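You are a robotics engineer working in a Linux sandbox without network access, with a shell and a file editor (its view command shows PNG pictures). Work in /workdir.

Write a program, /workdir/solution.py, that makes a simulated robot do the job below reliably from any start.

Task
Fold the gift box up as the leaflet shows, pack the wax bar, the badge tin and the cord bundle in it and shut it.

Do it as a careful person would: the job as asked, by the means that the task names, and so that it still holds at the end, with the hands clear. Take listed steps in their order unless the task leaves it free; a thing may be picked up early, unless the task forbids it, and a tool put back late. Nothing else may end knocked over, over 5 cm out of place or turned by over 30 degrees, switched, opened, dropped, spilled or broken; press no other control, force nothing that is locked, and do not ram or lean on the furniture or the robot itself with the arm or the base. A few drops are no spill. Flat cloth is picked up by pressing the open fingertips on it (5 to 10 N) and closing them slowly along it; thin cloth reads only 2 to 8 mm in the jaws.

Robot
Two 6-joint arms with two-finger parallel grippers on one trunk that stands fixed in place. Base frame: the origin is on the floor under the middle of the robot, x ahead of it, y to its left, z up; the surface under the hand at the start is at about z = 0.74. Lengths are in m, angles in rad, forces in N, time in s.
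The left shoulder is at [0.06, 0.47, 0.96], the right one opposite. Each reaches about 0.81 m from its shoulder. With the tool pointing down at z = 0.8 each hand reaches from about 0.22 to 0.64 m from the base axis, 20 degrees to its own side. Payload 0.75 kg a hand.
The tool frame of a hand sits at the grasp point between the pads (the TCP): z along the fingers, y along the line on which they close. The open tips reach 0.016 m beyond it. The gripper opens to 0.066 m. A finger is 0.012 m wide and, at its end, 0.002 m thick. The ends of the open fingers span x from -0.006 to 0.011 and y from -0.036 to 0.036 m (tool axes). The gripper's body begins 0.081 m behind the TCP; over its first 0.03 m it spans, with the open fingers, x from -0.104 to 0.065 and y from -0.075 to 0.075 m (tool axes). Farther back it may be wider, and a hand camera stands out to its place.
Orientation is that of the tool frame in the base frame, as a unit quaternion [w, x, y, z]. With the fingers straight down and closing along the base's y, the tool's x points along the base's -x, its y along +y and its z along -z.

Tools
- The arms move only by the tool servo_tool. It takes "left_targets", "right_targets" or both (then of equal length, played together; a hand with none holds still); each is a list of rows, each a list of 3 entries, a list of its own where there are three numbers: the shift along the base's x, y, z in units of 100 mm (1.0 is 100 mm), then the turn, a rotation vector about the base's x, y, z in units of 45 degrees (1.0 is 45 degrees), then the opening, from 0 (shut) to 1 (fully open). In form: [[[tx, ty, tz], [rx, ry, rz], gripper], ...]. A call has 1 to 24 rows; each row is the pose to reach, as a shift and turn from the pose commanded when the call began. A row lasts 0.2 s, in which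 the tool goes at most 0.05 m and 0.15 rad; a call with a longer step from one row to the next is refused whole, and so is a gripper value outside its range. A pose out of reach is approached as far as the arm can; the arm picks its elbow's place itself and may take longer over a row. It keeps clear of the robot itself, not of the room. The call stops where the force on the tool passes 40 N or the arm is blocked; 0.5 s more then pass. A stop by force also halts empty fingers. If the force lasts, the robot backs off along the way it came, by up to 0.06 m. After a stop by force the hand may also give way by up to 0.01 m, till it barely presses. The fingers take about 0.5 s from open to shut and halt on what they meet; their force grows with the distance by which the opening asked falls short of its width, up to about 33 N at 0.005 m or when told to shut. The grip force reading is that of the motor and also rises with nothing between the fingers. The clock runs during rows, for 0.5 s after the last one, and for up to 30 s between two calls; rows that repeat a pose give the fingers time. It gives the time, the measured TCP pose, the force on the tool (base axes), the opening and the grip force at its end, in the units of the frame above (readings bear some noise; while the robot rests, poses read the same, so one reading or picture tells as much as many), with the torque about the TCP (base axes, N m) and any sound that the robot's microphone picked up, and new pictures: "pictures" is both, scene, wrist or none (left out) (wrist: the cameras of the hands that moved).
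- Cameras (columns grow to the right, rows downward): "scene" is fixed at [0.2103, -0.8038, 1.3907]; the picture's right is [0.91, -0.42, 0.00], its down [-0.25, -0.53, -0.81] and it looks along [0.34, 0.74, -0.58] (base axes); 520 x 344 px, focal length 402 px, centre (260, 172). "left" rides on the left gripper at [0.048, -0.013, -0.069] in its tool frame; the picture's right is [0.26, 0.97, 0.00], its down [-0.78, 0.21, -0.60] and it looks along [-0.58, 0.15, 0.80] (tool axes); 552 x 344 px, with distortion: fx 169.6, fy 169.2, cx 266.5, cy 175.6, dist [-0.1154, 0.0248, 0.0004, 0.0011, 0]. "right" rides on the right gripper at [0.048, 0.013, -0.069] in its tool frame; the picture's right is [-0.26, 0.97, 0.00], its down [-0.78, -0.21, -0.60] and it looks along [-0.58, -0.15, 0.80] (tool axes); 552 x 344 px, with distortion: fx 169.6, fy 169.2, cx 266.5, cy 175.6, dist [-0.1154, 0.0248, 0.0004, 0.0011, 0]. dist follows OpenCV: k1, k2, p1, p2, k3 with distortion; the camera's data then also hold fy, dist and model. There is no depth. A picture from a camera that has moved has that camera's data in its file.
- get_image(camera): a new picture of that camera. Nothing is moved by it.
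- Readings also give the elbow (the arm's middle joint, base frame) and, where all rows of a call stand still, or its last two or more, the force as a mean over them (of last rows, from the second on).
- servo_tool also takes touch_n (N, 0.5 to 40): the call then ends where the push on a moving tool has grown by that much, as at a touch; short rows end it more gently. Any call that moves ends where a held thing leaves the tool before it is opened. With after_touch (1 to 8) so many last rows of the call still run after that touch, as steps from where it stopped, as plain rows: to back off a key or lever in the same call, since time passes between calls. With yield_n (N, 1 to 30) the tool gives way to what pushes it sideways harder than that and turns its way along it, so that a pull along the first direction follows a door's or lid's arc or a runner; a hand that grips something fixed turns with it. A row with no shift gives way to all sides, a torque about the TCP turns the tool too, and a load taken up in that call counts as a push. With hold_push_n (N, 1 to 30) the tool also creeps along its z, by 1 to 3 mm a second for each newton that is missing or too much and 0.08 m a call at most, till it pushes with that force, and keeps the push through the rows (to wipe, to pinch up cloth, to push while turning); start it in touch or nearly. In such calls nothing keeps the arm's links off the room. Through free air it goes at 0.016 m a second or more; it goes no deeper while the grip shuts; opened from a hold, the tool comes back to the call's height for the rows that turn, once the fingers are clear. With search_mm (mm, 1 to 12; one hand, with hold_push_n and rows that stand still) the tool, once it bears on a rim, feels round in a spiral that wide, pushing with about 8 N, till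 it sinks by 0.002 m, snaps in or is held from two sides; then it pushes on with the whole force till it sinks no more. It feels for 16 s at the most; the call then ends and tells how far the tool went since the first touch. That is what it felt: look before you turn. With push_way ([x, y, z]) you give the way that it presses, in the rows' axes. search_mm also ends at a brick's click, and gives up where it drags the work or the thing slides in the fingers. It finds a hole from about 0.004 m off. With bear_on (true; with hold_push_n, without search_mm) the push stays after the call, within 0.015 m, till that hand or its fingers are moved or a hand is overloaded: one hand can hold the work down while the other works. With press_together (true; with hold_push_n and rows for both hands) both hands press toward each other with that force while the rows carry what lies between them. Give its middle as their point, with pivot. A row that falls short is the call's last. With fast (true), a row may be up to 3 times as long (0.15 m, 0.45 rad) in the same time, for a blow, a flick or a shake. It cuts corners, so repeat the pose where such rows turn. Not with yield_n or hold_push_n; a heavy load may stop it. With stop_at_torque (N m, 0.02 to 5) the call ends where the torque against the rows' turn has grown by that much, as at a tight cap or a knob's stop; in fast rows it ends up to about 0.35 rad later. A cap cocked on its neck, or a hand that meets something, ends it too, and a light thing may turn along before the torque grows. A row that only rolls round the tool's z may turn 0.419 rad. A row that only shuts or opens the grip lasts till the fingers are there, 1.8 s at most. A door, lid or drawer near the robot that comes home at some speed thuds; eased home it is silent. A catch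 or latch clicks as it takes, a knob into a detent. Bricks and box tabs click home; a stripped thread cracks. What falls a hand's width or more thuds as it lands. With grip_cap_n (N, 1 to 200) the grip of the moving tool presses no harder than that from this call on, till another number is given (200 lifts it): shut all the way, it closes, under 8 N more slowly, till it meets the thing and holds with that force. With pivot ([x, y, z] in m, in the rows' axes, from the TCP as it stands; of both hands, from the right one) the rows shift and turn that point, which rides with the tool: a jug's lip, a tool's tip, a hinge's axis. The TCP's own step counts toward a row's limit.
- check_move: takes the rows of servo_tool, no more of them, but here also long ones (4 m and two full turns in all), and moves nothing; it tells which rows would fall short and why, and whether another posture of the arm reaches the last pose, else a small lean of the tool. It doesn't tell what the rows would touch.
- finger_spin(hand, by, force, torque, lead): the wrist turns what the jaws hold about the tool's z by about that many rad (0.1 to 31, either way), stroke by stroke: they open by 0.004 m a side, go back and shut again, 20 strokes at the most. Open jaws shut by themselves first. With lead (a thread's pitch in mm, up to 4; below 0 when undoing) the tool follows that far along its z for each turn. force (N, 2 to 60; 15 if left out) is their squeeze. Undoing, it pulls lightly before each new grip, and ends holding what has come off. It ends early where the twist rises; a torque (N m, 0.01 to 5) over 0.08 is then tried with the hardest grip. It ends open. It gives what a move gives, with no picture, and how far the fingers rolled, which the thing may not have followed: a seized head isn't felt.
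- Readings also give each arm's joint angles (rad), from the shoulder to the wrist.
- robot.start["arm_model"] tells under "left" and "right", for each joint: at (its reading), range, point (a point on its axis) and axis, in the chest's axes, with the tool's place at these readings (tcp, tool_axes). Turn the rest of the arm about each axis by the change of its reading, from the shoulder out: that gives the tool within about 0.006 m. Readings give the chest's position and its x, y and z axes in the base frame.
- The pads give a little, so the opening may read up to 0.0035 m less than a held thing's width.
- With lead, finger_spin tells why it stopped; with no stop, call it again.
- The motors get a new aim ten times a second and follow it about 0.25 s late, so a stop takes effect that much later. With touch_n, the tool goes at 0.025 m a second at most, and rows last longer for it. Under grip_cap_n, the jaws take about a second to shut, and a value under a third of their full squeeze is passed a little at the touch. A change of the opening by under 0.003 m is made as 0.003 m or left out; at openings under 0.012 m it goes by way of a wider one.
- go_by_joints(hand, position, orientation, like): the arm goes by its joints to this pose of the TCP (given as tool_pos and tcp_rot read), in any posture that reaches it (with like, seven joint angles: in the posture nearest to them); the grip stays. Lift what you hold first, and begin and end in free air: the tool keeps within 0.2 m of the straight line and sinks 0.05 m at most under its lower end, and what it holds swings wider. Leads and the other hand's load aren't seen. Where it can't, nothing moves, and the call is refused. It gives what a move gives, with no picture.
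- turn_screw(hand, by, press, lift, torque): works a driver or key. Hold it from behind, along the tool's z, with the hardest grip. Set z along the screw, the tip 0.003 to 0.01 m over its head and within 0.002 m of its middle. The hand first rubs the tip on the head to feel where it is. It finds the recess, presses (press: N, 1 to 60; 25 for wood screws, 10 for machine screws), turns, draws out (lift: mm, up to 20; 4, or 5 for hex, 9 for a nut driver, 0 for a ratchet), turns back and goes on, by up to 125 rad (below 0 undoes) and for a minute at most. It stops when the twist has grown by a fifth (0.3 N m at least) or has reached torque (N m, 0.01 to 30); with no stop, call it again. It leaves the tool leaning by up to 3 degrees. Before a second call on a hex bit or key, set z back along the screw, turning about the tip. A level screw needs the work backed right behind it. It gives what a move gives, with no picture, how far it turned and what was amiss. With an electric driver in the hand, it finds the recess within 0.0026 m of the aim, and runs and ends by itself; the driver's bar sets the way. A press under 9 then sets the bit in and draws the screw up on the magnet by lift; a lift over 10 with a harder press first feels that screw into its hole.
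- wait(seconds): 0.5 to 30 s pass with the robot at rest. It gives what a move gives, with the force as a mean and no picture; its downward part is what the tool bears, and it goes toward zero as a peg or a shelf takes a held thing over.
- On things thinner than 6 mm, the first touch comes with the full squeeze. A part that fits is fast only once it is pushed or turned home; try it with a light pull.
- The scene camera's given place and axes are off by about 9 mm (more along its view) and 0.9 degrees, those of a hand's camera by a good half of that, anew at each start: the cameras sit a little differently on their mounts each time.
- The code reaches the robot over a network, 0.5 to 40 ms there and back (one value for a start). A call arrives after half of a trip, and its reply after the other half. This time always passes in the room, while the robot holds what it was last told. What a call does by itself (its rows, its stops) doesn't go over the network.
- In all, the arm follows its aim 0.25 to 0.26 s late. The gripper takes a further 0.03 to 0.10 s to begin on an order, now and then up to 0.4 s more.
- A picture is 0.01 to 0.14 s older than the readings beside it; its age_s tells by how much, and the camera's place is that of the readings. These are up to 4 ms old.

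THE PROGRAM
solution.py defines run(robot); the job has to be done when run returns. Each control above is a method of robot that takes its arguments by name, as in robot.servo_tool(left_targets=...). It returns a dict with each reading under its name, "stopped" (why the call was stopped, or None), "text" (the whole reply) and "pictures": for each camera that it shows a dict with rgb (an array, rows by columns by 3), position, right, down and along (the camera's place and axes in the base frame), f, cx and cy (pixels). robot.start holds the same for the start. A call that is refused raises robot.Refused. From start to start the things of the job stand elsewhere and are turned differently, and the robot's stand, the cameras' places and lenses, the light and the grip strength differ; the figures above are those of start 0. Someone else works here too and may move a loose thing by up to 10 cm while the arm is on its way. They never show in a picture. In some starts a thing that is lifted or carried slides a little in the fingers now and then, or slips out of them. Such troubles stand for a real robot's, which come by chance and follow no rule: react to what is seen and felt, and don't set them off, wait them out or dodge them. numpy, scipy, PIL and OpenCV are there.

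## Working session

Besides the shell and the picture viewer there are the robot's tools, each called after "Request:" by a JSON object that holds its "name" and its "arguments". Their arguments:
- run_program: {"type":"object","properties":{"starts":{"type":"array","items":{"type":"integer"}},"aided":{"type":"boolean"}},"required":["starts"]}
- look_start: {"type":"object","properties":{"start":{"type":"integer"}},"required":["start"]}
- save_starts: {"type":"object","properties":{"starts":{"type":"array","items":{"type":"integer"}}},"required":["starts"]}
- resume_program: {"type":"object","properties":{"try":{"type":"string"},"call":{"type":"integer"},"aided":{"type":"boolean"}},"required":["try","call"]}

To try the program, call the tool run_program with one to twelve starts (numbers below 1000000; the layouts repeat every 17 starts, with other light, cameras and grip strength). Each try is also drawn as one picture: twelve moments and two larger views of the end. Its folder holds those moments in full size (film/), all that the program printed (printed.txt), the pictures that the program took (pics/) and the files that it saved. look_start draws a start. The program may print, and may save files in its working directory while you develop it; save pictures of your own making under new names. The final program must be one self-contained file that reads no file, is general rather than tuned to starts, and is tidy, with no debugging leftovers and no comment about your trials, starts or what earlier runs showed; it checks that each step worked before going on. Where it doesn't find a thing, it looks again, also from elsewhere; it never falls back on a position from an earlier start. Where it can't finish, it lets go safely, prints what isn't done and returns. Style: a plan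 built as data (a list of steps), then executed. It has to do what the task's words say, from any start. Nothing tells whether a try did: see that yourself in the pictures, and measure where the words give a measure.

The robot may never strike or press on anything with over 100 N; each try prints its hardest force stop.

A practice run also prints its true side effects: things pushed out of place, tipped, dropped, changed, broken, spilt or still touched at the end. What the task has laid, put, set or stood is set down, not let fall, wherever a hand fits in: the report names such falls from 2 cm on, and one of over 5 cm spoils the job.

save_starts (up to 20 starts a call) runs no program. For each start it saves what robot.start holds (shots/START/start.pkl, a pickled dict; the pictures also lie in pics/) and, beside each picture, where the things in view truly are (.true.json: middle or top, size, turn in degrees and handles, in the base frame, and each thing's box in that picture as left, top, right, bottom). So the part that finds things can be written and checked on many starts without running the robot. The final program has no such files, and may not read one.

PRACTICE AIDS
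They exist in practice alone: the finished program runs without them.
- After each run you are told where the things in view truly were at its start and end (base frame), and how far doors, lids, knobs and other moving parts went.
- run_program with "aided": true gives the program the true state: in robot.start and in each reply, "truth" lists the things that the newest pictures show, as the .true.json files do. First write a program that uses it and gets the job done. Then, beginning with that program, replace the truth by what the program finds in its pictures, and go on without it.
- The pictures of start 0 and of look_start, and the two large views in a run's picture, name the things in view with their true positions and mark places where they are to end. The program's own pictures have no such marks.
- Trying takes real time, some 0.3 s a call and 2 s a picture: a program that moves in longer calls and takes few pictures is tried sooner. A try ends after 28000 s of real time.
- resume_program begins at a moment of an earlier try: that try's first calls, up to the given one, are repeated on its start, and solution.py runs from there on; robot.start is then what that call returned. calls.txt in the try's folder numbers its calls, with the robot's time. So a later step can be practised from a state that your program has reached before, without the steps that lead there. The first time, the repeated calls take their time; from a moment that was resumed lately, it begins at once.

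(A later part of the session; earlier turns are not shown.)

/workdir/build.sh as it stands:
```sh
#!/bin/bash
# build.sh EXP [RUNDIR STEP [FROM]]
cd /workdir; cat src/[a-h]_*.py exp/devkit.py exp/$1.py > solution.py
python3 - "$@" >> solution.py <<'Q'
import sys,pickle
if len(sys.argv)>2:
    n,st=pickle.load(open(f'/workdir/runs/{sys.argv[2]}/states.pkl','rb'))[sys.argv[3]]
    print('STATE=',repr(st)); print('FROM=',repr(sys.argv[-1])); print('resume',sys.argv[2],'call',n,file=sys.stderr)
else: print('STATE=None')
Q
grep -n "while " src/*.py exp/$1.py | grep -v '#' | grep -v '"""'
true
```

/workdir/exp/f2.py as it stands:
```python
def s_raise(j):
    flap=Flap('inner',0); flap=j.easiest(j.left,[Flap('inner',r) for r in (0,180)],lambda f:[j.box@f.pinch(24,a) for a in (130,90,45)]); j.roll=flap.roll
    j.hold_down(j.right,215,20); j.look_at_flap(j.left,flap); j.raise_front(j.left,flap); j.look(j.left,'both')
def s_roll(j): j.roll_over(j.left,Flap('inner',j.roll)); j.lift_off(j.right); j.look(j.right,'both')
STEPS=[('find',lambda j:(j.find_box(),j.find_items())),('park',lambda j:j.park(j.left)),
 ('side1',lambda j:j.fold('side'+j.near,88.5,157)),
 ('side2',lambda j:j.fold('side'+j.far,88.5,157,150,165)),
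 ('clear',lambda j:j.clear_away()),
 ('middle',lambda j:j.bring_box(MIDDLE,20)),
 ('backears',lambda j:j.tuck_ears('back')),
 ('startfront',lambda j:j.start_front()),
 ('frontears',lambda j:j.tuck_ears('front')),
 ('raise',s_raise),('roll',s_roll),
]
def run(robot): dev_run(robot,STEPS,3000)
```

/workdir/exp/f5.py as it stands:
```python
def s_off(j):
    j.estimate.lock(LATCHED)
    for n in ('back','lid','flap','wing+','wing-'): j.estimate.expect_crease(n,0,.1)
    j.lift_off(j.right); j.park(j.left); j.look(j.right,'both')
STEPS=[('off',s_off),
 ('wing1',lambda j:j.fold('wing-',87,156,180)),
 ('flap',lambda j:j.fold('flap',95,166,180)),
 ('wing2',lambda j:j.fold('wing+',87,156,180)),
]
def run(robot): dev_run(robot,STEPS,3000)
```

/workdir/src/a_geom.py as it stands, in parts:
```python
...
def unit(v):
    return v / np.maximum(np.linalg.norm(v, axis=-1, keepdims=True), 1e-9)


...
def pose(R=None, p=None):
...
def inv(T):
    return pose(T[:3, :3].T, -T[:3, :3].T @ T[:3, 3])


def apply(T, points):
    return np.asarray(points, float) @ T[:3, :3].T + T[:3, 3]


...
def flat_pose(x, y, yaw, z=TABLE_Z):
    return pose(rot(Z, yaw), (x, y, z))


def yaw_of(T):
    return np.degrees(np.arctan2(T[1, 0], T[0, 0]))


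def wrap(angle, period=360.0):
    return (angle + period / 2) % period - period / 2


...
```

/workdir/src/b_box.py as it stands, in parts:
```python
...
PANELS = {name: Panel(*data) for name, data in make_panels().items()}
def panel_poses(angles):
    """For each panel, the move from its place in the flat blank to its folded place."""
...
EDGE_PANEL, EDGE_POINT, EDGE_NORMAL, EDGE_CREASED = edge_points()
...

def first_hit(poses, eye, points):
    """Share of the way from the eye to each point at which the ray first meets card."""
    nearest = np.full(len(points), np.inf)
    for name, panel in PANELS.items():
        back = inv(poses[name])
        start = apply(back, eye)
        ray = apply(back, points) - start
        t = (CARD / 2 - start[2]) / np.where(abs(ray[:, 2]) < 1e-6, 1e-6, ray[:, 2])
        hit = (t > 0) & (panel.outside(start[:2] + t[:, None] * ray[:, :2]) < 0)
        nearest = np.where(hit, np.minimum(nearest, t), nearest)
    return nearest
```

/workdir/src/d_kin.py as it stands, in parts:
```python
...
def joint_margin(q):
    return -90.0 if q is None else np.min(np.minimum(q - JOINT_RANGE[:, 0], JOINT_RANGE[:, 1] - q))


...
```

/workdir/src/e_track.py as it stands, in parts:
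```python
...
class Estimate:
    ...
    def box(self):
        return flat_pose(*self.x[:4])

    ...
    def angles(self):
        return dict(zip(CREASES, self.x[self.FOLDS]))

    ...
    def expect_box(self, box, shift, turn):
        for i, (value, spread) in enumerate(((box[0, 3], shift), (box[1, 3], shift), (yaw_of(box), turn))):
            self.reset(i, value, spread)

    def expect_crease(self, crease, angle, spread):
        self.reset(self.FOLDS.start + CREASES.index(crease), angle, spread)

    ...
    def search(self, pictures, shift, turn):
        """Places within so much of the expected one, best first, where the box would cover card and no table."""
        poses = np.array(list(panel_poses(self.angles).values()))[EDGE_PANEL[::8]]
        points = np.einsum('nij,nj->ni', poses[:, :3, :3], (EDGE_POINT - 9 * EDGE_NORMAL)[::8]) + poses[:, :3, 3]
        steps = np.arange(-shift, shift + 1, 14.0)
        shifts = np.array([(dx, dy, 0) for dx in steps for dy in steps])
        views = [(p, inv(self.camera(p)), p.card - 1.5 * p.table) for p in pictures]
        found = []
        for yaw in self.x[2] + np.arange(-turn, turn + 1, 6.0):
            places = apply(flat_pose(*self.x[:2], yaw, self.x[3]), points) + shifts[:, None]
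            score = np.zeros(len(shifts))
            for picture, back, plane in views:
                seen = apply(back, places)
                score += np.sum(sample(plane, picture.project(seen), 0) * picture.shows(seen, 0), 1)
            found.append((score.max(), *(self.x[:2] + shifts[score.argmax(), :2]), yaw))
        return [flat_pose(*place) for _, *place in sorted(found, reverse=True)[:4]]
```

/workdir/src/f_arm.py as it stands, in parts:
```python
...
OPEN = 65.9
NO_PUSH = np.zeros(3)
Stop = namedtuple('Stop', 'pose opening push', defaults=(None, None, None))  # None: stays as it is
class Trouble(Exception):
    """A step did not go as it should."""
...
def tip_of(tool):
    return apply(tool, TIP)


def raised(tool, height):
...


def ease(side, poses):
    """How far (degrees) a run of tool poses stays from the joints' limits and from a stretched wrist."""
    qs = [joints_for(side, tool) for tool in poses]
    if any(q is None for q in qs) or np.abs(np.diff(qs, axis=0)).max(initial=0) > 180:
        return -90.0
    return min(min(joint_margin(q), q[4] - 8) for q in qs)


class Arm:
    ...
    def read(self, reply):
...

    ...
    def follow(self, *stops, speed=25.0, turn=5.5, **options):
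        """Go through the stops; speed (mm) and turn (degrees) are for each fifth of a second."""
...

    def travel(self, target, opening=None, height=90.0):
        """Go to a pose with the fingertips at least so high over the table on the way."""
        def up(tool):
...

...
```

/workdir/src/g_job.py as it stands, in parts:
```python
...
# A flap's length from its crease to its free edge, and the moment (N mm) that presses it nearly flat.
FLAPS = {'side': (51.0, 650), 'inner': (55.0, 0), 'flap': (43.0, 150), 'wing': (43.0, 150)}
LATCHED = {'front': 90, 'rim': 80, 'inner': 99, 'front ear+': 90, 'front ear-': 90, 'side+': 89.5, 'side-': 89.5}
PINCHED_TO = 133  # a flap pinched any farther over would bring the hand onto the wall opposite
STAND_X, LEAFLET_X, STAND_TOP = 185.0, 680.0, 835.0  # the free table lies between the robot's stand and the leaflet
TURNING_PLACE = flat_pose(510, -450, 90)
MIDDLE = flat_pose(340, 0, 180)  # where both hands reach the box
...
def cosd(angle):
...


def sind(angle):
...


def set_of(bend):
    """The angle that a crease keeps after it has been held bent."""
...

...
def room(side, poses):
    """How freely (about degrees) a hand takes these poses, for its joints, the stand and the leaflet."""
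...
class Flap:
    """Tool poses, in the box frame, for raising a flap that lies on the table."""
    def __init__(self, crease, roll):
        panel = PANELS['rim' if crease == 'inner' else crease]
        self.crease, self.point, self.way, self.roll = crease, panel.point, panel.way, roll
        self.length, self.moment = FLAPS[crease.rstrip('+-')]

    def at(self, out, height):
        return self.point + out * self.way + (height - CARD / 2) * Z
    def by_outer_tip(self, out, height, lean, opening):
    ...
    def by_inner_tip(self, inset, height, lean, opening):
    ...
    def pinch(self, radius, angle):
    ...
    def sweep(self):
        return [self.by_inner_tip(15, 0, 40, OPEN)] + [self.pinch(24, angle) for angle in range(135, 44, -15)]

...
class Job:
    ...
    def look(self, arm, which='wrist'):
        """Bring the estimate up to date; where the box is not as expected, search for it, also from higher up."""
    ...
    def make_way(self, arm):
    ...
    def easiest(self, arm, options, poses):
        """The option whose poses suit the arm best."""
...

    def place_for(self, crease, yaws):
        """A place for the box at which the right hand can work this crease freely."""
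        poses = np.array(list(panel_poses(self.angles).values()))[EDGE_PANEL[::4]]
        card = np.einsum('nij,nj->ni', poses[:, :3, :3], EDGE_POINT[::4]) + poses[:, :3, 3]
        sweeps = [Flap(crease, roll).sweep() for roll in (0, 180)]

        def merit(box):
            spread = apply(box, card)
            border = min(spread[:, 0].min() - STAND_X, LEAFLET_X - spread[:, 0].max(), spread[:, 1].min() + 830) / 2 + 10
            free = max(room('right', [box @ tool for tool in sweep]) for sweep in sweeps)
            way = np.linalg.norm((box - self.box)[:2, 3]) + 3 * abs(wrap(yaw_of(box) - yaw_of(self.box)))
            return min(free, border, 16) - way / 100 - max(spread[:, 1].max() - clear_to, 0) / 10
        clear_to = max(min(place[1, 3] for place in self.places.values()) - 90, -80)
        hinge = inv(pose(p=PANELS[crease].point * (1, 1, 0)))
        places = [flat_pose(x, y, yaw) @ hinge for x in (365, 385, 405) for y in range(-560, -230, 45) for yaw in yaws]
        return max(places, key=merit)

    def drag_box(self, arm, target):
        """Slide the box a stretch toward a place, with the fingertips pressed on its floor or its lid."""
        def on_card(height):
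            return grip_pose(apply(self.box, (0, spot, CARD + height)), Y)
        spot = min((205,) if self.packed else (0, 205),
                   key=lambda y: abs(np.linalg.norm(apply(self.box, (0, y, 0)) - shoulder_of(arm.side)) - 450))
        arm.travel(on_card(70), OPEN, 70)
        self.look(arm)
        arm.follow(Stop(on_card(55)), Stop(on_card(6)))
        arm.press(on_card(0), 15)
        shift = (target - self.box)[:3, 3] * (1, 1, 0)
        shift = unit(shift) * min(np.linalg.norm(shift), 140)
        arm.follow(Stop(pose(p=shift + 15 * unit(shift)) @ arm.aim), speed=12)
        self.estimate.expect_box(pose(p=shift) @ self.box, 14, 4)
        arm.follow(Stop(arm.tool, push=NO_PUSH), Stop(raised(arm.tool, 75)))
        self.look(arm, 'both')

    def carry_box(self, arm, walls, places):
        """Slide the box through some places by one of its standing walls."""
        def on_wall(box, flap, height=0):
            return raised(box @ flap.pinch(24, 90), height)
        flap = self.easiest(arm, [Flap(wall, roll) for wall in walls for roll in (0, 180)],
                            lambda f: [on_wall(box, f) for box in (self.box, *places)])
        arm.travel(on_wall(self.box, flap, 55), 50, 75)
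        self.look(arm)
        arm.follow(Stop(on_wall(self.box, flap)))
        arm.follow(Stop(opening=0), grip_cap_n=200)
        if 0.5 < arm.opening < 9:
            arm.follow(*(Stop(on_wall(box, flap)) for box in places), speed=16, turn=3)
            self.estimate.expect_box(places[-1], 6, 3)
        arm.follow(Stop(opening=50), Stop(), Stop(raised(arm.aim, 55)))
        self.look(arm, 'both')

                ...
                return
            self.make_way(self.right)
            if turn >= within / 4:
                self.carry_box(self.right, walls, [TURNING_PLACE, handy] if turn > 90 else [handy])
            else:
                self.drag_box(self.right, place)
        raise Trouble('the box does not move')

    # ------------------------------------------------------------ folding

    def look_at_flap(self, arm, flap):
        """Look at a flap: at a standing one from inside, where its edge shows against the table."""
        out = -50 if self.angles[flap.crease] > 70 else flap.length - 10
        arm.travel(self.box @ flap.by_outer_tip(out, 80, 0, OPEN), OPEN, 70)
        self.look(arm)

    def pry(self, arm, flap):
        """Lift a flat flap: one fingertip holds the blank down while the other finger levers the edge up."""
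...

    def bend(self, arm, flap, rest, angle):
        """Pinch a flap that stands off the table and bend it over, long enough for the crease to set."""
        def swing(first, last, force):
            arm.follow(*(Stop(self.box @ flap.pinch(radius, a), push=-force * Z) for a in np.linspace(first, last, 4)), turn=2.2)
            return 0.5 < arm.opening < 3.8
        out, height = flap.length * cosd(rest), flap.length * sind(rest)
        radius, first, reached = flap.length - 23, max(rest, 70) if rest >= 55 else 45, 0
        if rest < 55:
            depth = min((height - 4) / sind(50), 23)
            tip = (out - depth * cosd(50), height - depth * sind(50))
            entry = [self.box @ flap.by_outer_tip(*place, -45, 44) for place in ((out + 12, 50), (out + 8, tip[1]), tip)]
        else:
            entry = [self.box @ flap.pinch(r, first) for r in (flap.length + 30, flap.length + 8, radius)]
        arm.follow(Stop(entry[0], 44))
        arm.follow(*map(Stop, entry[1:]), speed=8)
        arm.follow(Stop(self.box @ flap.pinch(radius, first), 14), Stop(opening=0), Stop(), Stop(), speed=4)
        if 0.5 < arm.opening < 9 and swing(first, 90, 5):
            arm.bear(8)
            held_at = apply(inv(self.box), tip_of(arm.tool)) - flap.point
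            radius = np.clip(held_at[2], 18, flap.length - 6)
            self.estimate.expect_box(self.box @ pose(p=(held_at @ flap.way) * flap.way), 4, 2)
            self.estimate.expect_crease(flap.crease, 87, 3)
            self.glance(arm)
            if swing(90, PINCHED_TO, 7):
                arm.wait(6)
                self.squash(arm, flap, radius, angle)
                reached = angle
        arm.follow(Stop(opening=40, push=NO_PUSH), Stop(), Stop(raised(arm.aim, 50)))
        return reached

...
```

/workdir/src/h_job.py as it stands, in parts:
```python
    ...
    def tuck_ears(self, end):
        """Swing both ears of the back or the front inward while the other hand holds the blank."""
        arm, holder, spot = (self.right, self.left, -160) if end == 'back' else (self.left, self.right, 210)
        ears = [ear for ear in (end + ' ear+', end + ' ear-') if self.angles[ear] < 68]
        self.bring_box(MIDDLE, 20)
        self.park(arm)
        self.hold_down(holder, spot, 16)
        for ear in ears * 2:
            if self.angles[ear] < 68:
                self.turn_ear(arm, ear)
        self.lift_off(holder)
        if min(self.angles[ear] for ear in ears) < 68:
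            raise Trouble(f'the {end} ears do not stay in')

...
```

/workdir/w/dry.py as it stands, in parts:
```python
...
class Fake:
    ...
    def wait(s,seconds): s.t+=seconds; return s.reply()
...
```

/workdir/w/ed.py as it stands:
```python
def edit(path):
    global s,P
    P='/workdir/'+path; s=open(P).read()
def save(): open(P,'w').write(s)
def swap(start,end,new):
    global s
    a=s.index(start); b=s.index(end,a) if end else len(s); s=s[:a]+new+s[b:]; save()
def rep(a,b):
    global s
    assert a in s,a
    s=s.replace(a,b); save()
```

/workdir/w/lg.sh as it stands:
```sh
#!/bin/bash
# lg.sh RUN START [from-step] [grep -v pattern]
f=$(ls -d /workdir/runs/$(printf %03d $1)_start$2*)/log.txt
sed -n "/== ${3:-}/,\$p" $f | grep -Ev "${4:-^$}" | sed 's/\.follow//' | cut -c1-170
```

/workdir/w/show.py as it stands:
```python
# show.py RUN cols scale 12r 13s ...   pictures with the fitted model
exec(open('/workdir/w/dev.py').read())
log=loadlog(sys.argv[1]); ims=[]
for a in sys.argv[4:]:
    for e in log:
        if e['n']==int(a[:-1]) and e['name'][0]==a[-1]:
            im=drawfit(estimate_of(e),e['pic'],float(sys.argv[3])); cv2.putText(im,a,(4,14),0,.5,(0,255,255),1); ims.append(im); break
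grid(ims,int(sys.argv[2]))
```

```bash
cd /workdir && cut -c1-260 runs/037_start3/log.txt
```

```text
== p at call 2
#3 4s s.travel r [399 -300 121] L0 e[-0.6 0.5 0.8] F[1 1 3] w66.0/0 | 429,-108,-167 
lean 0 y -150 roll 0! row 15 tip [ 232. -150.  762.] stand 15 q[ 61.9  23.9 116.9   0.   39.2 -28.1] right hand would fall short: row 16, 17, 18, 19, 20, 21, 22, 23, 24 (row 16: the arm would meet the robot's body; short by 0.007 m and 0.0 rad; no clear postur
lean 0 y -150 roll 180 row 15 tip [ 232. -150.  762.] stand 15 q[ 61.6  23.3 118.    0.   38.7 151.6] 
lean 0 y -290 roll 0 row 15 tip [ 232. -290.  762.] stand 15 q[ 46.7  10.4 142.2   0.   27.3 -43.3] 
lean 0 y -290 roll 180! row 15 tip [ 232. -290.  762.] stand 15 q[ 45.9  10.  143.    0.   27.  135.9] right hand would fall short: row 16, 17, 18, 19, 20, 21, 22, 23, 24 (row 16: the arm would meet the robot's body; short by 0.007 m and 0.0 rad; no clear post
lean 0 y -420 roll 0! row 14 tip [ 239. -420.  762.] stand 15 q[ 16.3   3.  155.2   0.   21.7 -73.7] right hand would fall short: row 15, 16, 17, 18, 19, 20, 21, 22, 23, 24 (row 15: the arm would meet the robot's body; short by 0.004 m and 0.0 rad; no clear po
lean 0 y -420 roll 180 row 14 tip [ 239. -420.  762.] stand 15 q[ 14.9   2.9 155.5   0.   21.6 104.9] 
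lean 20 y -150 roll 0 row 17 tip [ 278. -150.  762.] stand -8 q[ 65.9  24.4 119.9 -35.7  32.3   5.8] 
lean 20 y -150 roll 180 row 12 tip [ 313. -150.  762.] stand 20 q[ 60.6  25.8 117.2 -34.6  31.6 179.5] 
lean 20 y -290 roll 0 row 17 tip [ 278. -290.  762.] stand -8 q[ 51.7  11.5 146.1 -58.8  18.3  17.4] 
lean 20 y -290 roll 180! row 10 tip [ 327. -290.  762.] stand 34 q[  42.6   14.6  139.9  -52.4   17.  -178. ] right hand would fall short: row 11, 12, 13, 14, 15, 16, 17, 18, 19, 20, 21, 22, 23, 24 (row 11: joint 6 at its end (1 is at the shoulder); short by 0
lean 20 y -420 roll 0! row 17 tip [ 278. -420.  762.] stand -8 q[  20.     3.8  161.9 -124.     8.1   53.1] right hand would fall short: row 18, 19, 20, 21, 22, 23, 24 (row 18: the arm would meet the robot's body; short by 0.006 m and 0.0 rad; no clear posture
lean 20 y -420 roll 180 row 10 tip [ 327. -420.  762.] stand 34 q[  13.8    8.2  152.9  -96.3    4.7 -160.7] 
lean 45 y -150 roll 0 row 17 tip [ 308. -150.  762.] stand -9 q[ 73.5  31.4 123.1 -79.6  43.6  53.1] 
lean 45 y -150 roll 180 row 0 tip [ 420. -150.  862.] stand 103 q[  56.8   20.5  112.8  -67.1   40.  -161.6] 
lean 45 y -290 roll 0 row 17 tip [ 308. -290.  762.] stand -9 q[  62.4   23.1  150.5 -111.5   42.3   81.5] 
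lean 45 y -290 roll 180! row 0 tip [ 420. -290.  862.] stand 103 q[  40.5    5.9  136.5  -89.3   27.4 -149.6] right hand would fall short: row 1, 2, 3, 4, 5, 6, 7, 8, 9, 10, 11, 12, 13, 14, 15, 16, 17, 18, 19, 20, 21, 22, 23, 24 (row 1: joint 6 at its end (1 i
lean 45 y -420 roll 0! row 16 tip [ 315. -420.  762.] stand -2 q[  27.1   24.7  167.7 -157.2   56.3   96.8] right hand would fall short: row 17, 18, 19, 20, 21, 22, 23, 24 (row 17: the arm would meet the robot's body; short by 0.006 m and 0.0 rad; no clear pos
lean 45 y -420 roll 180 row 0 tip [ 420. -420.  862.] stand 103 q[  12.9   -2.9  148.7 -137.5   13.5 -122.5] 
lean -45 y -150 roll 0 row 20 tip [ 197. -150.  762.] stand 42 q[ 48.1  41.3  99.2  32.9  75.8 -60.8] 
lean -45 y -150 roll 180 row 20 tip [ 197. -150.  762.] stand 42 q[ 47.6  40.8 100.2  32.7  75.5 118.7] 
lean -45 y -290 roll 0 row 20 tip [ 197. -290.  762.] stand 42 q[ 32.2  31.9 121.7  23.9  68.4 -75.2] 
lean -45 y -290 roll 180! row 20 tip [ 197. -290.  762.] stand 42 q[ 31.5  31.6 122.4  23.5  68.2 104.3] right hand would fall short: row 21, 22, 23, 24 (row 21: the arm would meet the robot's body; short by 0.007 m and 0.0 rad; no clear posture reaches the la
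lean -45 y -420 roll 0! row 20 tip [ 197. -420.  762.] stand 42 q[ 10.3  28.  132.4   8.   64.4 -86.2] right hand would fall short: row 21, 22, 23, 24 (row 21: the arm would meet the robot's body; short by 0.007 m and 0.0 rad; no clear posture reaches the last
lean -45 y -420 roll 180 row 20 tip [ 197. -420.  762.] stand 42 q[  9.3  27.9 132.5   7.3  64.4  93.4] 
END call 28 real 5s s+=-0 be+=0 fe+=-0 back=-0 front=-0 rim=-0 inner=0 w+=0 s-=-0 lid=0 be-=0 flap=0 w-=0
```

```bash
cd /workdir && python3 - <<'E'
exec(open('w/ed.py').read())
edit('src/g_job.py')
rep("185.0, 680.0, 835.0","185.0, 680.0, 865.0")
rep("'flap': (43.0, 150), 'wing': (43.0, 150)}","'flap': (43.0, 380), 'wing': (43.0, 380)}")
rep("PINCHED_TO = 133","PINCHED_TO = 136")
rep("return [self.by_inner_tip(15, 0, 40, OPEN)] + [self.pinch(24, angle) for angle in range(135, 44, -15)]",
    "return [self.by_inner_tip(15, 0, 40, OPEN)] + [self.pinch(self.length - 10, angle) for angle in range(135, 44, -15)]")
swap("    def place_for","    def drag_box",'''    def freedom(self, crease, box):
        """How freely the right hand can work a crease with the box at a place."""
        return max(room('right', [box @ tool for tool in Flap(crease, roll).sweep()]) for roll in (0, 180))

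    def place_for(self, crease, yaws):
        """A place for the box, clear of the other things, at which the right hand can work this crease freely."""
        def merit(box):
            spread = apply(box, card)
            border = min(spread[:, 0].min() - STAND_X, LEAFLET_X - spread[:, 0].max(), spread[:, 1].min() + 830) / 2 + 10
            way = np.linalg.norm((box - self.box)[:2, 3]) + 3 * abs(wrap(yaw_of(box) - yaw_of(self.box)))
            return min(self.freedom(crease, box), border, 18) - way / 100 - max(spread[:, 1].max() - clear_to, 0) / 10
        card = card_points(self.angles)[::4]
        clear_to = max(min(place[1, 3] for place in self.places.values()) - 90, -80)
        hinge = inv(pose(p=PANELS[crease].point * (1, 1, 0)))
        places = [flat_pose(x, y, yaw) @ hinge for x in (365, 385, 405) for y in range(-560, -230, 45) for yaw in yaws]
        return max(places, key=merit)

''')
rep('''        arm.follow(Stop(pose(p=shift + 15 * unit(shift)) @ arm.aim), speed=12)
''','''        arm.follow(Stop(push=arm.push + 8 * unit(shift)), Stop(pose(p=shift + 6 * unit(shift)) @ arm.aim), speed=12)
''')
swap("    def carry_box","    # ------------------------------------------------------------ folding",'''    def carry_box(self, arm, wall, places):
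        """Slide the box through some places by one of its standing walls."""
        arm.travel(raised(self.box @ wall.grip, 55), 50, 75)
        self.look(arm)
        arm.follow(Stop(self.box @ wall.grip))
        arm.follow(Stop(opening=0), grip_cap_n=200)
        if 0.5 < arm.opening < 9:
            arm.follow(*(Stop(box @ wall.grip) for box in places), speed=16, turn=3)
            self.estimate.expect_box(places[-1], 6, 3)
        arm.follow(Stop(opening=50), Stop(), Stop(raised(arm.aim, 55)))
        self.look(arm, 'both')

    def move_box(self, place):
        """One move of the box toward a place: by a side wall if the hand can, else by its floor or lid."""
        arm = self.right
        self.make_way(arm)
        walls = [Flap(side, roll) for side in SIDES if self.angles[side] > 70 for roll in (0, 180)]
        turn = abs(wrap(yaw_of(place) - yaw_of(self.box)))
        handy = flat_pose(max(place[0, 3], 350), min(place[1, 3], -130), yaw_of(place))
        for goal in (place, handy)[:1 + (turn > 5)] if walls else ():
            path = [TURNING_PLACE, goal] if turn > 90 else [goal]
            wall = self.easiest(arm, walls, lambda flap: [box @ flap.grip for box in (self.box, *path)])
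            if goal is handy or room(arm.side, [box @ wall.grip for box in (self.box, *path)]) > 0:
                return self.carry_box(arm, wall, path)
        self.drag_box(arm, place)

    def bring_box(self, place):
        """Move the box to a place, unless it is about there."""
        for _ in range(8):
            if np.linalg.norm((place - self.box)[:2, 3]) < 20 and abs(wrap(yaw_of(place) - yaw_of(self.box))) < 6:
                return
            self.move_box(place)
        raise Trouble('the box does not move')

    def present(self, crease, yaws):
        """Move the box till the right hand can work a crease freely."""
        for _ in range(8):
            free = self.freedom(crease, self.box)
            if free > 12:
                return
            place = self.place_for(crease, yaws or [yaw_of(self.box)])
            if free > max(self.freedom(crease, place) - 5, 3):
                return
            self.move_box(place)
        raise Trouble('the box does not move')

''')
rep('''        self.length, self.moment = FLAPS[crease.rstrip('+-')]
''','''        self.length, self.moment = FLAPS[crease.rstrip('+-')]
        self.grip = self.pinch(24, 90)
''')
rep("PINCHED_TO =","SIDES = ('side+', 'side-')\nPINCHED_TO =")
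swap("    def bend(",None,'''    def bend(self, arm, flap, rest):
        """Pinch a flap that stands a little off the table and bend it up, long enough for the crease to set."""
        out, height = flap.length * cosd(rest), flap.length * sind(rest)
        depth = min((height - 4) / sind(50), flap.length - 27)
        tip, radius = (out - depth * cosd(50), height - depth * sind(50)), flap.length - depth
        entry = [self.box @ flap.by_outer_tip(*place, -45, 44) for place in ((out + 12, 55), (out + 8, tip[1]), tip)]
        arm.follow(Stop(entry[0], 44))
        arm.follow(*map(Stop, entry[1:]), speed=8)
        arm.follow(Stop(self.box @ flap.pinch(radius, 45), 14), Stop(opening=0), Stop(), Stop(), speed=4, grip_cap_n=200)
        reached = 0
        if 0.5 < arm.opening < 9:
            arm.follow(*(Stop(self.box @ flap.pinch(radius + 3, a), push=-4 * Z) for a in np.linspace(45, 90, 4)), turn=2.2)
            if 0.5 < arm.opening < 4.5:
                reached = 120
                arm.follow(*(Stop(self.box @ flap.pinch(radius + 3, a), push=-7 * Z) for a in (100, 110, reached)), turn=2.2)
                arm.wait(6)
                arm.follow(*(Stop(self.box @ flap.pinch(radius + 3, a), push=-3 * Z) for a in (105, 90, 75)))
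        arm.follow(Stop(opening=40, push=NO_PUSH), Stop(), Stop(raised(arm.aim, 55)))
        return reached

    def squash(self, arm, flap, rest, angle):
        """Pinch a standing flap by its edge, swing it over, press it down with the outer fingertip and let it up."""
        def pressing(bend, lean, opening, moment):
            way = unit(cosd(bend) * Z - 0.7 * sind(bend) * self.box[:3, :3] @ flap.way)
            return Stop(self.box @ flap.pressing(radius, bend, lean, opening), opening, moment / radius * way)
        radius, first = flap.length - 11, np.clip(rest, 65, 95)
        arm.follow(Stop(self.box @ flap.pinch(flap.length + 25, first), 40), Stop(self.box @ flap.pinch(radius, first)), speed=12)
        arm.follow(Stop(opening=0), Stop(), Stop(), grip_cap_n=200)
        if 0.5 < arm.opening < 9:
            arm.follow(*(Stop(self.box @ flap.pinch(radius, a), push=-7 * Z) for a in np.linspace(first, PINCHED_TO, 6)[1:]), turn=2.2)
        held = 0.5 < arm.opening < 4.5
        if held:
            arm.follow(Stop(push=pressing(PINCHED_TO, 0, 0, 450).push), Stop(), pressing(141, 41, 12, 450), pressing(146, 28, 16, 450), turn=2)
            arm.follow(pressing(151, 14, 22, (450 + flap.moment) / 2), pressing(angle, 2, 28, flap.moment), turn=1.5)
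            for _ in range(3):
                excess = tip_of(arm.tool)[2] - tip_of(arm.aim)[2]
                arm.follow(Stop(push=arm.push + np.clip(2 * excess, -5, min(6, 29 - arm.force[2])) * unit(arm.push)))
                arm.wait(3)
            arm.follow(*(pressing(a, 0, 28, m) for a, m in ((140, 220), (120, 50), (100, 0), (90, 0))), speed=4)
        arm.follow(Stop(opening=40, push=NO_PUSH), Stop(), Stop(raised(arm.aim, 50)))
        return angle * held

    def fold(self, crease, wanted, angle, *yaws):
        """Stand up a flap that lies on the table, till it stays at the wanted angle."""
        arm, bent = self.right, 1
        for _ in range(12):
            self.present(crease, yaws)
            flap = self.easiest(arm, [Flap(crease, roll) for roll in (0, 180)], lambda f: [self.box @ t for t in f.sweep()])
            self.look_at_flap(arm, flap)
            rest = self.angles[crease]
            if rest >= wanted:
                return
            if rest > 58:
                bent = self.squash(arm, flap, rest, angle + 4 * (rest > 80))
            else:
                bent = self.bend(arm, flap, rest) if rest > (18 if bent else 30) else self.pry(arm, flap)
            self.estimate.expect_box(pose(p=-8 * (bent > 90) * self.box[:3, :3] @ flap.way) @ self.box, 9, 3)
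            self.estimate.expect_crease(crease, max(set_of(bent), rest), 7)
            for ear in (name for name, panel in PANELS.items() if panel.parent == crease and bent > PINCHED_TO):
                self.estimate.expect_crease(ear, -20, 9)
        raise Trouble(f'the {crease} does not stay up')
''')
rep("if self.angles[flap.crease] > 70 else","if self.angles[flap.crease] > 55 else")
edit('src/b_box.py')
rep('''def first_hit(''','''def card_points(angles, inset=0.0):
    """The edge points of the folded box, so far in from the edges."""
    poses = np.array(list(panel_poses(angles).values()))[EDGE_PANEL]
    return np.einsum('nij,nj->ni', poses[:, :3, :3], EDGE_POINT - inset * EDGE_NORMAL) + poses[:, :3, 3]


def first_hit(''')
edit('src/e_track.py')
swap("        poses = np.array(list(panel_poses(self.angles).values()))[EDGE_PANEL[::8]]","        steps =","        points = card_points(self.angles, 9)[::8]\n")
edit('src/h_job.py')
rep("self.bring_box(MIDDLE, 20)","self.bring_box(MIDDLE)")
edit('exp/f2.py')
rep("MIDDLE,20","MIDDLE")
edit('exp/f5.py')
rep("'flap',95,166","'flap',96,167")
E
./build.sh f5 034_start3 END off; timeout 280 python3 w/dry.py 3 | cut -c1-150 | grep -E 'END|FAIL|close|==|carry|drag'
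```

```text
== off at call 404
== wing1 at call 408
#409 10s carry_box.travel r [-77 0 81] L0 e[-0.0 -0.0 0.0] F[0 0 0] w50.0/12 
#411 11s carry_box.follow r [-77 0 26] L0 e[-0.0 -0.0 -0.0] F[0 0 0] w50.0/12 
#412 12s carry_box.follow r [-77 0 26] L0 e[-0.0 -0.0 -0.0] F[0 0 0] w2.5/12 
#413 14s carry_box.follow r [-65 75 25] L0 e[0.0 0.0 0.0] F[0 0 0] w2.5/12 
#414 15s carry_box.follow r [-76 0 80] L0 e[0.0 0.0 0.0] F[0 0 0] w50.0/12 
== flap at call 461
== wing2 at call 507
#508 232s drag_box.travel r [0 205 73] L0 e[0.0 0.0 -0.0] F[0 0 0] w65.9/12 
#510 234s drag_box.follow r [0 205 9] L0 e[0.0 0.0 0.0] F[0 0 0] w65.9/12 
#511 235s drag_box.press r [-0 205 3] L0 e[0.0 0.0 0.0] F[0 0 15] w65.9/12 
#512 239s drag_box.follow r [-145 220 3] L0 e[0.0 0.0 0.0] F[8 -1 15] w65.9/12 
#513 240s drag_box.follow r [-6 206 78] L0 e[-0.0 -0.0 0.0] F[0 0 0] w65.9/12 
END call 560 real 2s s+=89 be+=83 fe+=90 back=-0 front=90 rim=80 inner=99 w+=0 s-=89 lid=0 be-=84 flap=0 w-=0 fe-=90
close: {}resume 034_start3 call 404
```

```bash
cd /workdir && python3 - <<'E'
exec(open('w/ed.py').read())
edit('src/f_arm.py')
rep("min(joint_margin(q), q[4] - 8) for q in qs)","min(joint_margin(q), q[2] - 38, q[4] - 8) for q in qs)")
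rep("and from a stretched wrist","and from a stretched elbow or wrist")
E
./build.sh f5 034_start3 END off; timeout 280 python3 w/dry.py 3 | cut -c1-150 | grep -E 'END|FAIL|close'
```

```text
END call 562 real 2s s+=89 be+=83 fe+=90 back=-0 front=90 rim=80 inner=99 w+=0 s-=89 lid=0 be-=84 flap=0 w-=0 fe-=90
close: {}resume 034_start3 call 404
```

Request:
{"name": "resume_program", "arguments": {"try": "034_start3", "call": 404, "aided": true}}

```text
start 3: the program ran to its end; ended at 1493 s after 392 calls; force stops 0; side effects: none; picture: runs/038_start3/film.png
truly, at the start (base frame, m): gift box middle [0.429, -0.108, 0.741], turned -167.0 degrees; wax bar middle [0.587, 0.271, 0.749], turned 76.0 degrees; gift box inside top [0.43, -0.11, 0.743], turned -167.0 degrees; badge tin middle [0.638, 0.165, 0.749], turned 11.0 degrees; cord bundle middle [0.559, 0.081, 0.749], turned -19.0 degrees; gift box right side middle [0.33, -0.13, 0.741], turned to -0.0 degrees (shut 90.0, open 0.0); gift box right back ear middle [0.353, -0.234, 0.741], turned to 0.0 degrees (shut 90.0, open 0.0); gift box right front ear middle [0.306, -0.025, 0.741], turned to -0.0 degrees (shut 90.0, open 0.0); gift box back wall middle [0.453, -0.213, 0.741], turned to -0.0 degrees (shut 90.0, open 0.0); gift box front wall middle [0.406, -0.003, 0.741], turned to -0.0 degrees (shut 90.0, open 0.0); gift box wall top middle [0.399, 0.025, 0.741], turned to -0.0 degrees (shut 90.0, open 0.0); gift box inner wall middle [0.393, 0.053, 0.741], turned to 0.0 degrees (shut 90.0, open 0.0); gift box right lid wing middle [0.386, -0.335, 0.741], turned to 0.0 degrees (shut 90.0, open 0.0); gift box left side middle [0.529, -0.086, 0.741], turned to -0.0 degrees (shut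 90.0, open 0.0); gift box lid middle [0.475, -0.312, 0.741], turned to 0.0 degrees (shut 90.0, open 0.0); gift box left back ear middle [0.552, -0.19, 0.741], turned to 0.0 degrees (shut 90.0, open 0.0)
truly, at the end (base frame, m): gift box middle [0.496, -0.077, 0.742], turned -178.0 degrees; wax bar middle [0.445, 0.323, 0.749], turned 90.0 degrees; gift box inside top [0.496, -0.079, 0.743], turned -178.0 degrees; badge tin middle [0.52, 0.219, 0.749], turned -34.0 degrees; cord bundle middle [0.543, 0.33, 0.749], turned 86.0 degrees; gift box right lid wing middle [0.414, -0.293, 0.75], turned to 26.8 degrees (shut 90.0, open 0.0); gift box lid middle [0.503, -0.286, 0.741], turned to 0.0 degrees (shut 90.0, open 0.0); gift box lid flap middle [0.506, -0.36, 0.762], turned to 97.4 degrees (shut 90.0, open 0.0); gift box right back ear middle [0.451, -0.16, 0.767], turned to 83.1 degrees (shut 90.0, open 0.0); gift box back wall middle [0.5, -0.184, 0.742], turned to -0.0 degrees (shut 90.0, open 0.0); gift box left lid wing middle [0.575, -0.287, 0.761], turned to 89.7 degrees (shut 90.0, open 0.0); gift box left back ear middle [0.547, -0.157, 0.767], turned to 83.8 degrees (shut 90.0, open 0.0); gift box right side middle [0.42, -0.08, 0.767], turned to 89.8 degrees (shut 90.0, open 0.0); gift box left side middle [0.573, -0.075, 0.767], turned to 89.5 degrees (shut 90.0, open 0.0); gift box wall top middle [0.494, 0.001, 0.793], turned to 79.9 degrees (shut 90.0, open 0.0); gift box inner wall middle [0.494, -0.003, 0.768], turned to 99.2 degrees (shut 90.0, open 0.0)
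truly, parts that move: gift box right side turns from 90 (shut) to 0 (open) degrees: -0 at the start, -0 to 89.8 on the way, 89.8 at the end; gift box right back ear turns from 90 (shut) to 0 (open) degrees: 0 at the start, 0 to 83.4 on the way, 83.1 at the end; gift box right front ear turns from 90 (shut) to 0 (open) degrees: -0 at the start, -0 to -0 on the way, -0 at the end; gift box back wall turns from 90 (shut) to 0 (open) degrees: -0 at the start, -0.6 to 0.3 on the way, -0 at the end; gift box front wall turns from 90 (shut) to 0 (open) degrees: -0 at the start, -0 to 89.5 on the way, 89.5 at the end; gift box wall top turns from 90 (shut) to 0 (open) degrees: -0 at the start, -0 to 79.9 on the way, 79.9 at the end; gift box inner wall turns from 90 (shut) to 0 (open) degrees: 0 at the start, 0 to 99.2 on the way, 99.2 at the end; gift box right lid wing turns from 90 (shut) to 0 (open) degrees: 0 at the start, 0 to 54.2 on the way, 26.8 at the end
FAILED Trouble('the wing+ does not stay up') [('<lambda>', 1611), ('fold', 1238)]
END call 796 real 639s s+=90 be+=83 fe+=90 back=-0 front=90 rim=80 inner=99 w+=27 s-=90 lid=0 be-=84 flap=97 w-=90 fe-=90
```

```bash
cd /workdir && w/lg.sh 38 3 wing1 'travel|pry|<genexpr>|level_by|look s|wait' | grep -E '=|drag|carry' | cut -c1-130
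```

```text
== wing1 at call 408
#412 842s carry_box r [-78 -1 25] L0 e[-1.0 -0.5 -0.3] F[-2 -2 2] w50.1/0 | 349,-3,-180 
#413 844s carry_box r [-76 1 23] L0 e[0.1 0.5 -2.8] F[-2 -3 5] w1.8/30 | 349,-3,-180 
#414 845s carry_box r [-67 76 24] L0 e[-1.3 0.5 -1.7] F[-6 -8 -3] w1.8/30 | 340,-78,180 
#415 847s carry_box r [-78 1 81] L0 e[-1.6 0.7 0.3] F[0 -0 -3] w50.4/0 | 339,-78,180 
#446 look r 132/1/2 moved[-8.4 -1.3 -1.3] err[-5.3 -1.8 -0.9] w-=16(18)
#476 look r 122/2/5 moved[-2.6 -1.2 -1.2] err[-5.  -1.6 -1.1] w-=34(38)
#479 951s bend r [-90 208 24] L45 e[0.9 -0.6 3.3] F[9 3 4] w2.1/30 | 325,-79,177 w-=43
#480 956s bend r [-68 208 35] L0 e[3.6 -1.4 3.2] F[-2 -3 5] w2.1/30 | 325,-79,177 w-=87
#481 959s bend r [-55 206 31] L30 e[2.4 -2.8 3.0] F[5 0 17] w1.8/30 | 328,-79,177 w-=120
#483 968s bend r [-82 210 33] L14 e[-2.3 0.8 3.0] F[3 2 7] w1.8/30 | 325,-84,179 w-=75
#484 970s bend r [-80 210 85] L15 e[-0.7 1.4 -0.3] F[1 -0 -4] w39.9/0 | 325,-84,179 w-=70
#486 look r 142/1/1 moved[ 3.7 -4.2  1.4] err[-6.3 -1.3 -0.7] w-=71(70)
#490 984s squash r [-46 207 23] L46 e[3.1 -1.5 -0.5] F[1 -2 12] w1.8/30 | 322,-85,178 w-=136
#491 987s squash r [-30 212 12] L27 e[8.8 2.5 -4.7] F[0 1 0] w16.2/1 | 320,-86,177 w-=154
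#492 991s squash r [-22 213 11] L1 e[7.6 4.1 -4.0] F[4 2 4] w29.1/0 | 319,-87,177 w-=160
#495 996s squash r [-27 211 13] L1 e[1.9 1.6 -2.2] F[4 2 4] w28.8/0 | 319,-87,177 w-=151
#497 1000s squash r [-30 209 14] L2 e[-0.8 0.5 -1.4] F[1 1 2] w29.1/0 | 319,-87,177 w-=145
#499 1007s squash r [-58 208 33] L0 e[1.2 -0.7 -0.2] F[5 2 1] w28.8/0 | 316,-86,174 w-=90
#502 look r 138/2/3 moved[-0.8 -1.1 -4.7] err[-6.1 -0.2 -0.4] w-=91(90)
== flap at call 502
#505 1016s carry_box r [-74 -0 25] L0 e[2.4 -0.5 -0.4] F[-1 -3 2] w50.1/0 | 316,-86,174 
#506 1017s carry_box r [-74 -0 24] L0 e[2.8 -0.1 -1.4] F[0 1 4] w1.8/30 | 313,-86,174 
#507 1018s carry_box r [-131 -6 26] L0 e[0.3 -0.3 0.0] F[6 8 1] w1.8/30 | 371,-93,-180 tilt1 z2 
#508 1020s carry_box r [-76 1 79] L0 e[0.2 0.7 -1.9] F[-0 0 -2] w49.8/0 | 371,-93,-180 
#537 look r 74/1/1 moved[-0.4  5.1  0.3] err[-6.6 -3.4  0.1] flap=22(22)
#540 1082s bend r [1 304 23] L45 e[0.9 -0.1 1.9] F[1 -0 0] w2.1/30 | 372,-80,-180 flap=42
#541 1087s bend r [-1 284 35] L0 e[-1.4 -1.4 3.0] F[4 2 12] w1.8/30 | 374,-85,180 flap=88
#542 1091s bend r [-2 265 30] L30 e[-1.9 -5.1 2.4] F[4 1 11] w1.8/30 | 374,-85,180 flap=120
#544 1100s bend r [-1 293 33] L15 e[-1.5 0.2 2.5] F[-3 1 11] w1.8/30 | 371,-86,-179 flap=74
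#545 1101s bend r [-0 294 86] L15 e[-0.3 1.4 0.6] F[0 -1 -4] w39.9/0 | 371,-86,-179 flap=70
#551 1115s squash r [1 262 22] L46 e[0.9 0.3 -1.3] F[5 5 8] w1.8/30 | 377,-87,179 flap=137
#552 1118s squash r [2 246 12] L27 e[1.8 -6.5 -5.3] F[-4 -3 0] w15.6/1 | 376,-78,179 flap=153
#553 1122s squash r [3 240 8] L2 e[3.0 -0.3 -2.0] F[-5 -3 -0] w27.9/0 | 376,-78,179 flap=166
#556 1127s squash r [3 240 9] L2 e[3.1 0.1 -0.9] F[-3 -3 -1] w27.9/0 | 376,-78,179 flap=164
#560 1138s squash r [1 272 34] L0 e[1.1 -0.5 0.0] F[-5 -2 -4] w27.9/0 | 376,-71,179 flap=98
#563 look r 60/1/2 moved[ 6.1  7.8 -1.3] err[-4.6 -1.3  0. ] flap=98(98)
== wing2 at call 563
#566 1148s carry_box r [76 -0 26] L0 e[-0.9 -0.4 1.0] F[-1 -1 3] w50.1/0 | 376,-71,179 
#567 1150s carry_box r [76 -0 25] L0 e[-0.9 -0.3 -0.3] F[-0 -1 4] w1.8/29 | 378,-71,179 
#568 1152s carry_box r [-29 9 27] L0 e[1.2 0.5 0.5] F[6 6 1] w1.8/30 | 482,-79,-180 tilt0 z2 
#569 1153s carry_box r [76 1 78] L0 e[-0.6 0.7 -3.4] F[1 1 -3] w50.4/0 | 482,-79,-180 
#603 look r 169/4/2 moved[6.3 2.1 0.5] err[-6.5 -3.4 -0.9] w+=20(24)
#606 1219s bend r [92 211 23] L45 e[0.1 1.8 1.0] F[-4 -2 -0] w2.4/30 | 496,-76,-177 w+=31
#607 1224s bend r [73 208 31] L1 e[0.0 0.0 0.0] F[-3 -1 -1] w0.0/24 | 516,-74,-179 w+=24 stopped in row 22 (right hand): the held 
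#611 look r 167/13/9 moved[26.9  2.3  0.4] err[-6.5 -3.2 -0.4] w+=22(24)
#631 1255s carry_box r [77 -0 28] L0 e[1.0 -0.0 2.3] F[1 2 2] w49.8/0 | 519,-73,-178 
#632 1256s carry_box r [78 0 27] L0 e[1.0 0.2 1.4] F[4 6 3] w1.8/30 | 518,-73,-178 
#633 1257s carry_box r [109 5 27] L0 e[-3.1 0.7 0.9] F[-8 -7 -1] w1.8/30 | 487,-79,-179 
#634 1258s carry_box r [77 2 78] L0 e[0.8 1.7 -3.4] F[-0 0 -4] w50.7/0 | 487,-80,-179 
#635 look r 102/2/1 moved[ 0.6 -0.2 -0. ] err[-6.8 -1.1 -0.6] w+=18(24)
#637 look r 170/23/1 moved[-0.  -0.4  0.1] err[-6.8 -1.5 -0.5] w+=18(24)
#639 look r 91/9/3 moved[0.1 0.  0.1] err[-6.7 -1.5 -0.4] w+=21(24)
#657 look r 168/10/1 moved[4.5 1.1 0.6] err[-6.2 -2.4 -0.8] w+=19(24)
#659 look r 86/10/1 moved[-0.4  0.3  0. ] err[-6.6 -2.1 -0.8] w+=22(24)
#674 look r 169/17/0 moved[2.9 0.8 0.4] err[-5.7 -2.3 -0.4] w+=19(24)
#676 look r 85/11/1 moved[-0.3  0.5  0. ] err[-6.  -1.8 -0.4] w+=22(24)
#695 look r 167/7/1 moved[4.4 0.6 0.7] err[-5.7 -3.2 -0.7] w+=23(26)
#698 1346s bend r [91 210 22] L45 e[-0.2 0.8 1.5] F[-3 -2 -0] w2.4/30 | 506,-73,-176 w+=34
#699 1351s bend r [72 210 30] L0 e[-0.3 0.5 -1.7] F[6 2 1] w3.9/30 | 524,-73,-177 w+=46
#701 1355s bend r [51 209 31] L28 e[-6.1 -0.3 3.1] F[8 3 2] w0.0/24 | 538,-71,-174 w+=26
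#707 look r 74/2/14 moved[31.4  6.9  2.8] err[-7.3  0.1 -0.9] w+=69(26)
#708 1371s carry_box r [73 2 27] L0 e[-3.1 1.6 1.2] F[8 7 1] w49.8/0 | 538,-71,-174 
#709 1372s carry_box r [73 1 26] L0 e[-3.8 0.9 0.9] F[9 7 2] w1.8/30 | 542,-71,-175 
#710 1373s carry_box r [129 -2 27] L0 e[-1.7 -0.4 0.5] F[-8 -6 -2] w1.8/30 | 487,-79,-180 
#711 1375s carry_box r [74 -0 80] L0 e[-2.5 -0.5 -1.2] F[0 0 -4] w49.8/0 | 486,-79,-180 
#712 look r 104/2/1 moved[ 0.3 -0.2  0. ] err[-6.7 -1.6 -0.2] w+=44(26)
#714 look r 167/18/18 moved[-0.4 -0.6 -0.1] err[-7.1 -2.2 -0.3] w+=33(26)
#718 1392s bend r [75 210 29] L2 e[0.0 0.0 0.0] F[-1 0 -0] w0.0/21 | 517,-70,-173 w+=25 stopped in row 22 (right hand): the held t
#722 look r 164/12/20 moved[30.1  9.7  6.7] err[-8.  -1.5 -0.6] w+=24(25)
#740 1420s carry_box r [80 -1 24] L1 e[3.4 -0.7 -1.1] F[5 4 2] w50.1/0 | 520,-68,-173 
#741 1421s carry_box r [79 -1 24] L0 e[2.1 -1.3 -1.2] F[-1 -1 3] w1.8/30 | 518,-68,-173 
#742 1422s carry_box r [112 0 24] L0 e[-0.0 2.0 -2.0] F[-7 -6 -3] w1.8/30 | 485,-83,-179 
#743 1424s carry_box r [76 1 81] L0 e[-1.0 1.2 -0.5] F[0 1 -3] w50.4/0 | 485,-83,-179 
#744 look r 103/3/0 moved[-0.7 -0.9  0. ] err[-7.4 -0.9 -1. ] w+=21(26)
#746 look r 169/23/2 moved[ 0.2 -1.   0.1] err[-7.2 -2.  -0.8] w+=21(26)
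#748 look r 84/10/2 moved[-0.1  0.2  0. ] err[-7.3 -1.8 -0.8] w+=24(26)
#765 look r 168/12/1 moved[3.9 1.4 0.3] err[-6.5 -2.4 -0.6] w+=23(26)
#767 look r 78/11/1 moved[-0.1  0.4  0. ] err[-6.6 -2.  -0.5] w+=25(26)
#782 look r 167/4/0 moved[4.3 1.8 0.5] err[-7.3 -2.2 -0. ] w+=23(26)
#784 look r 78/11/1 moved[-0.5  0.4 -0. ] err[-7.8 -1.8 -0. ] w+=24(26)
END call 796 real 639s s+=90 be+=83 fe+=90 back=-0 front=90 rim=80 inner=99 w+=27 s-=90 lid=0 be-=84 flap=97 w-=90 fe-=90
```

```bash
cd /workdir && grep -E '^#(59[0-9]|60[0-7]|69[5-9]) ' runs/038_start3/log.txt | cut -c1-140; python3 w/show.py 038_start3 2 1.3 603r 637r 639r 446r
```

```text
#590 1180s wait r [85 209 8] L11 e[0.3 0.0 -1.2] F[7 3 28] w57.0/13 | 482,-79,180 
#591 1183s pry.follow r [83 209 12] L19 e[0.1 0.1 -1.5] F[10 5 29] w56.1/14 | 482,-79,180 w+=28
#592 1184s pry.bear r [83 209 12] L19 e[0.0 0.1 -1.4] F[11 5 27] w55.8/14 | 482,-79,180 
#593 1188s wait r [83 209 12] L19 e[0.1 0.1 -1.3] F[9 4 27] w55.8/14 | 482,-79,180 
#594 1190s pry.follow r [84 209 15] L27 e[2.5 -0.3 -2.3] F[13 6 30] w51.0/12 | 482,-79,180 w+=37
#595 1190s pry.bear r [84 209 15] L27 e[2.9 -0.2 -2.2] F[13 5 25] w50.4/11 | 482,-79,180 
#596 1194s wait r [84 209 15] L27 e[2.8 -0.2 -2.2] F[12 5 25] w50.4/11 | 482,-79,180 
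#597 1196s pry.follow r [82 209 17] L35 e[3.8 -0.1 -2.9] F[16 8 28] w48.3/8 | 482,-79,180 w+=46
#598 1197s pry.bear r [82 209 17] L35 e[3.7 -0.2 -2.7] F[14 6 25] w48.0/8 | 482,-79,180 
#599 1206s wait r [81 209 17] L35 e[3.1 -0.3 -2.6] F[12 5 23] w48.0/8 | 483,-79,180 
#600 1207s pry.follow r [80 208 18] L35 e[2.0 -1.1 -2.1] F[8 3 12] w49.5/0 | 485,-78,180 w+=24
#601 1209s pry.follow r [79 207 78] L35 e[0.4 -2.5 -2.0] F[0 -1 -3] w66.0/0 | 489,-76,-179 
#602 1211s look_at_flap.travel r [70 207 81] L0 e[-1.6 -1.8 1.3] F[-6 -2 -2] w66.0/0 | 489,-76,-179 
#603 look r 169/4/2 moved[6.3 2.1 0.5] err[-6.5 -3.4 -0.9] w+=20(24)
#604 1214s bend.follow r [109 211 70] L44 e[0.8 1.9 -1.0] F[-2 -0 3] w44.1/0 | 489,-76,-179 
#605 1217s bend.follow r [88 208 19] L45 e[0.4 -1.5 -0.3] F[4 2 3] w44.1/0 | 489,-76,-179 
#606 1219s bend.follow r [92 211 23] L45 e[0.1 1.8 1.0] F[-4 -2 -0] w2.4/30 | 496,-76,-177 w+=31
#607 1224s bend.follow r [73 208 31] L1 e[0.0 0.0 0.0] F[-3 -1 -1] w0.0/24 | 516,-74,-179 w+=24 stopped in row 22 (right hand): the held thi
#695 look r 167/7/1 moved[4.4 0.6 0.7] err[-5.7 -3.2 -0.7] w+=23(26)
#696 1341s bend.follow r [109 211 69] L44 e[1.3 2.1 -1.8] F[-1 -0 3] w44.4/0 | 497,-75,-177 
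#697 1344s bend.follow r [84 209 21] L45 e[-2.2 -0.2 0.7] F[4 3 1] w44.4/0 | 497,-75,-177 
#698 1346s bend.follow r [91 210 22] L45 e[-0.2 0.8 1.5] F[-3 -2 -0] w2.4/30 | 506,-73,-176 w+=34
#699 1351s bend.follow r [72 210 30] L0 e[-0.3 0.5 -1.7] F[6 2 1] w3.9/30 | 524,-73,-177 w+=46
```

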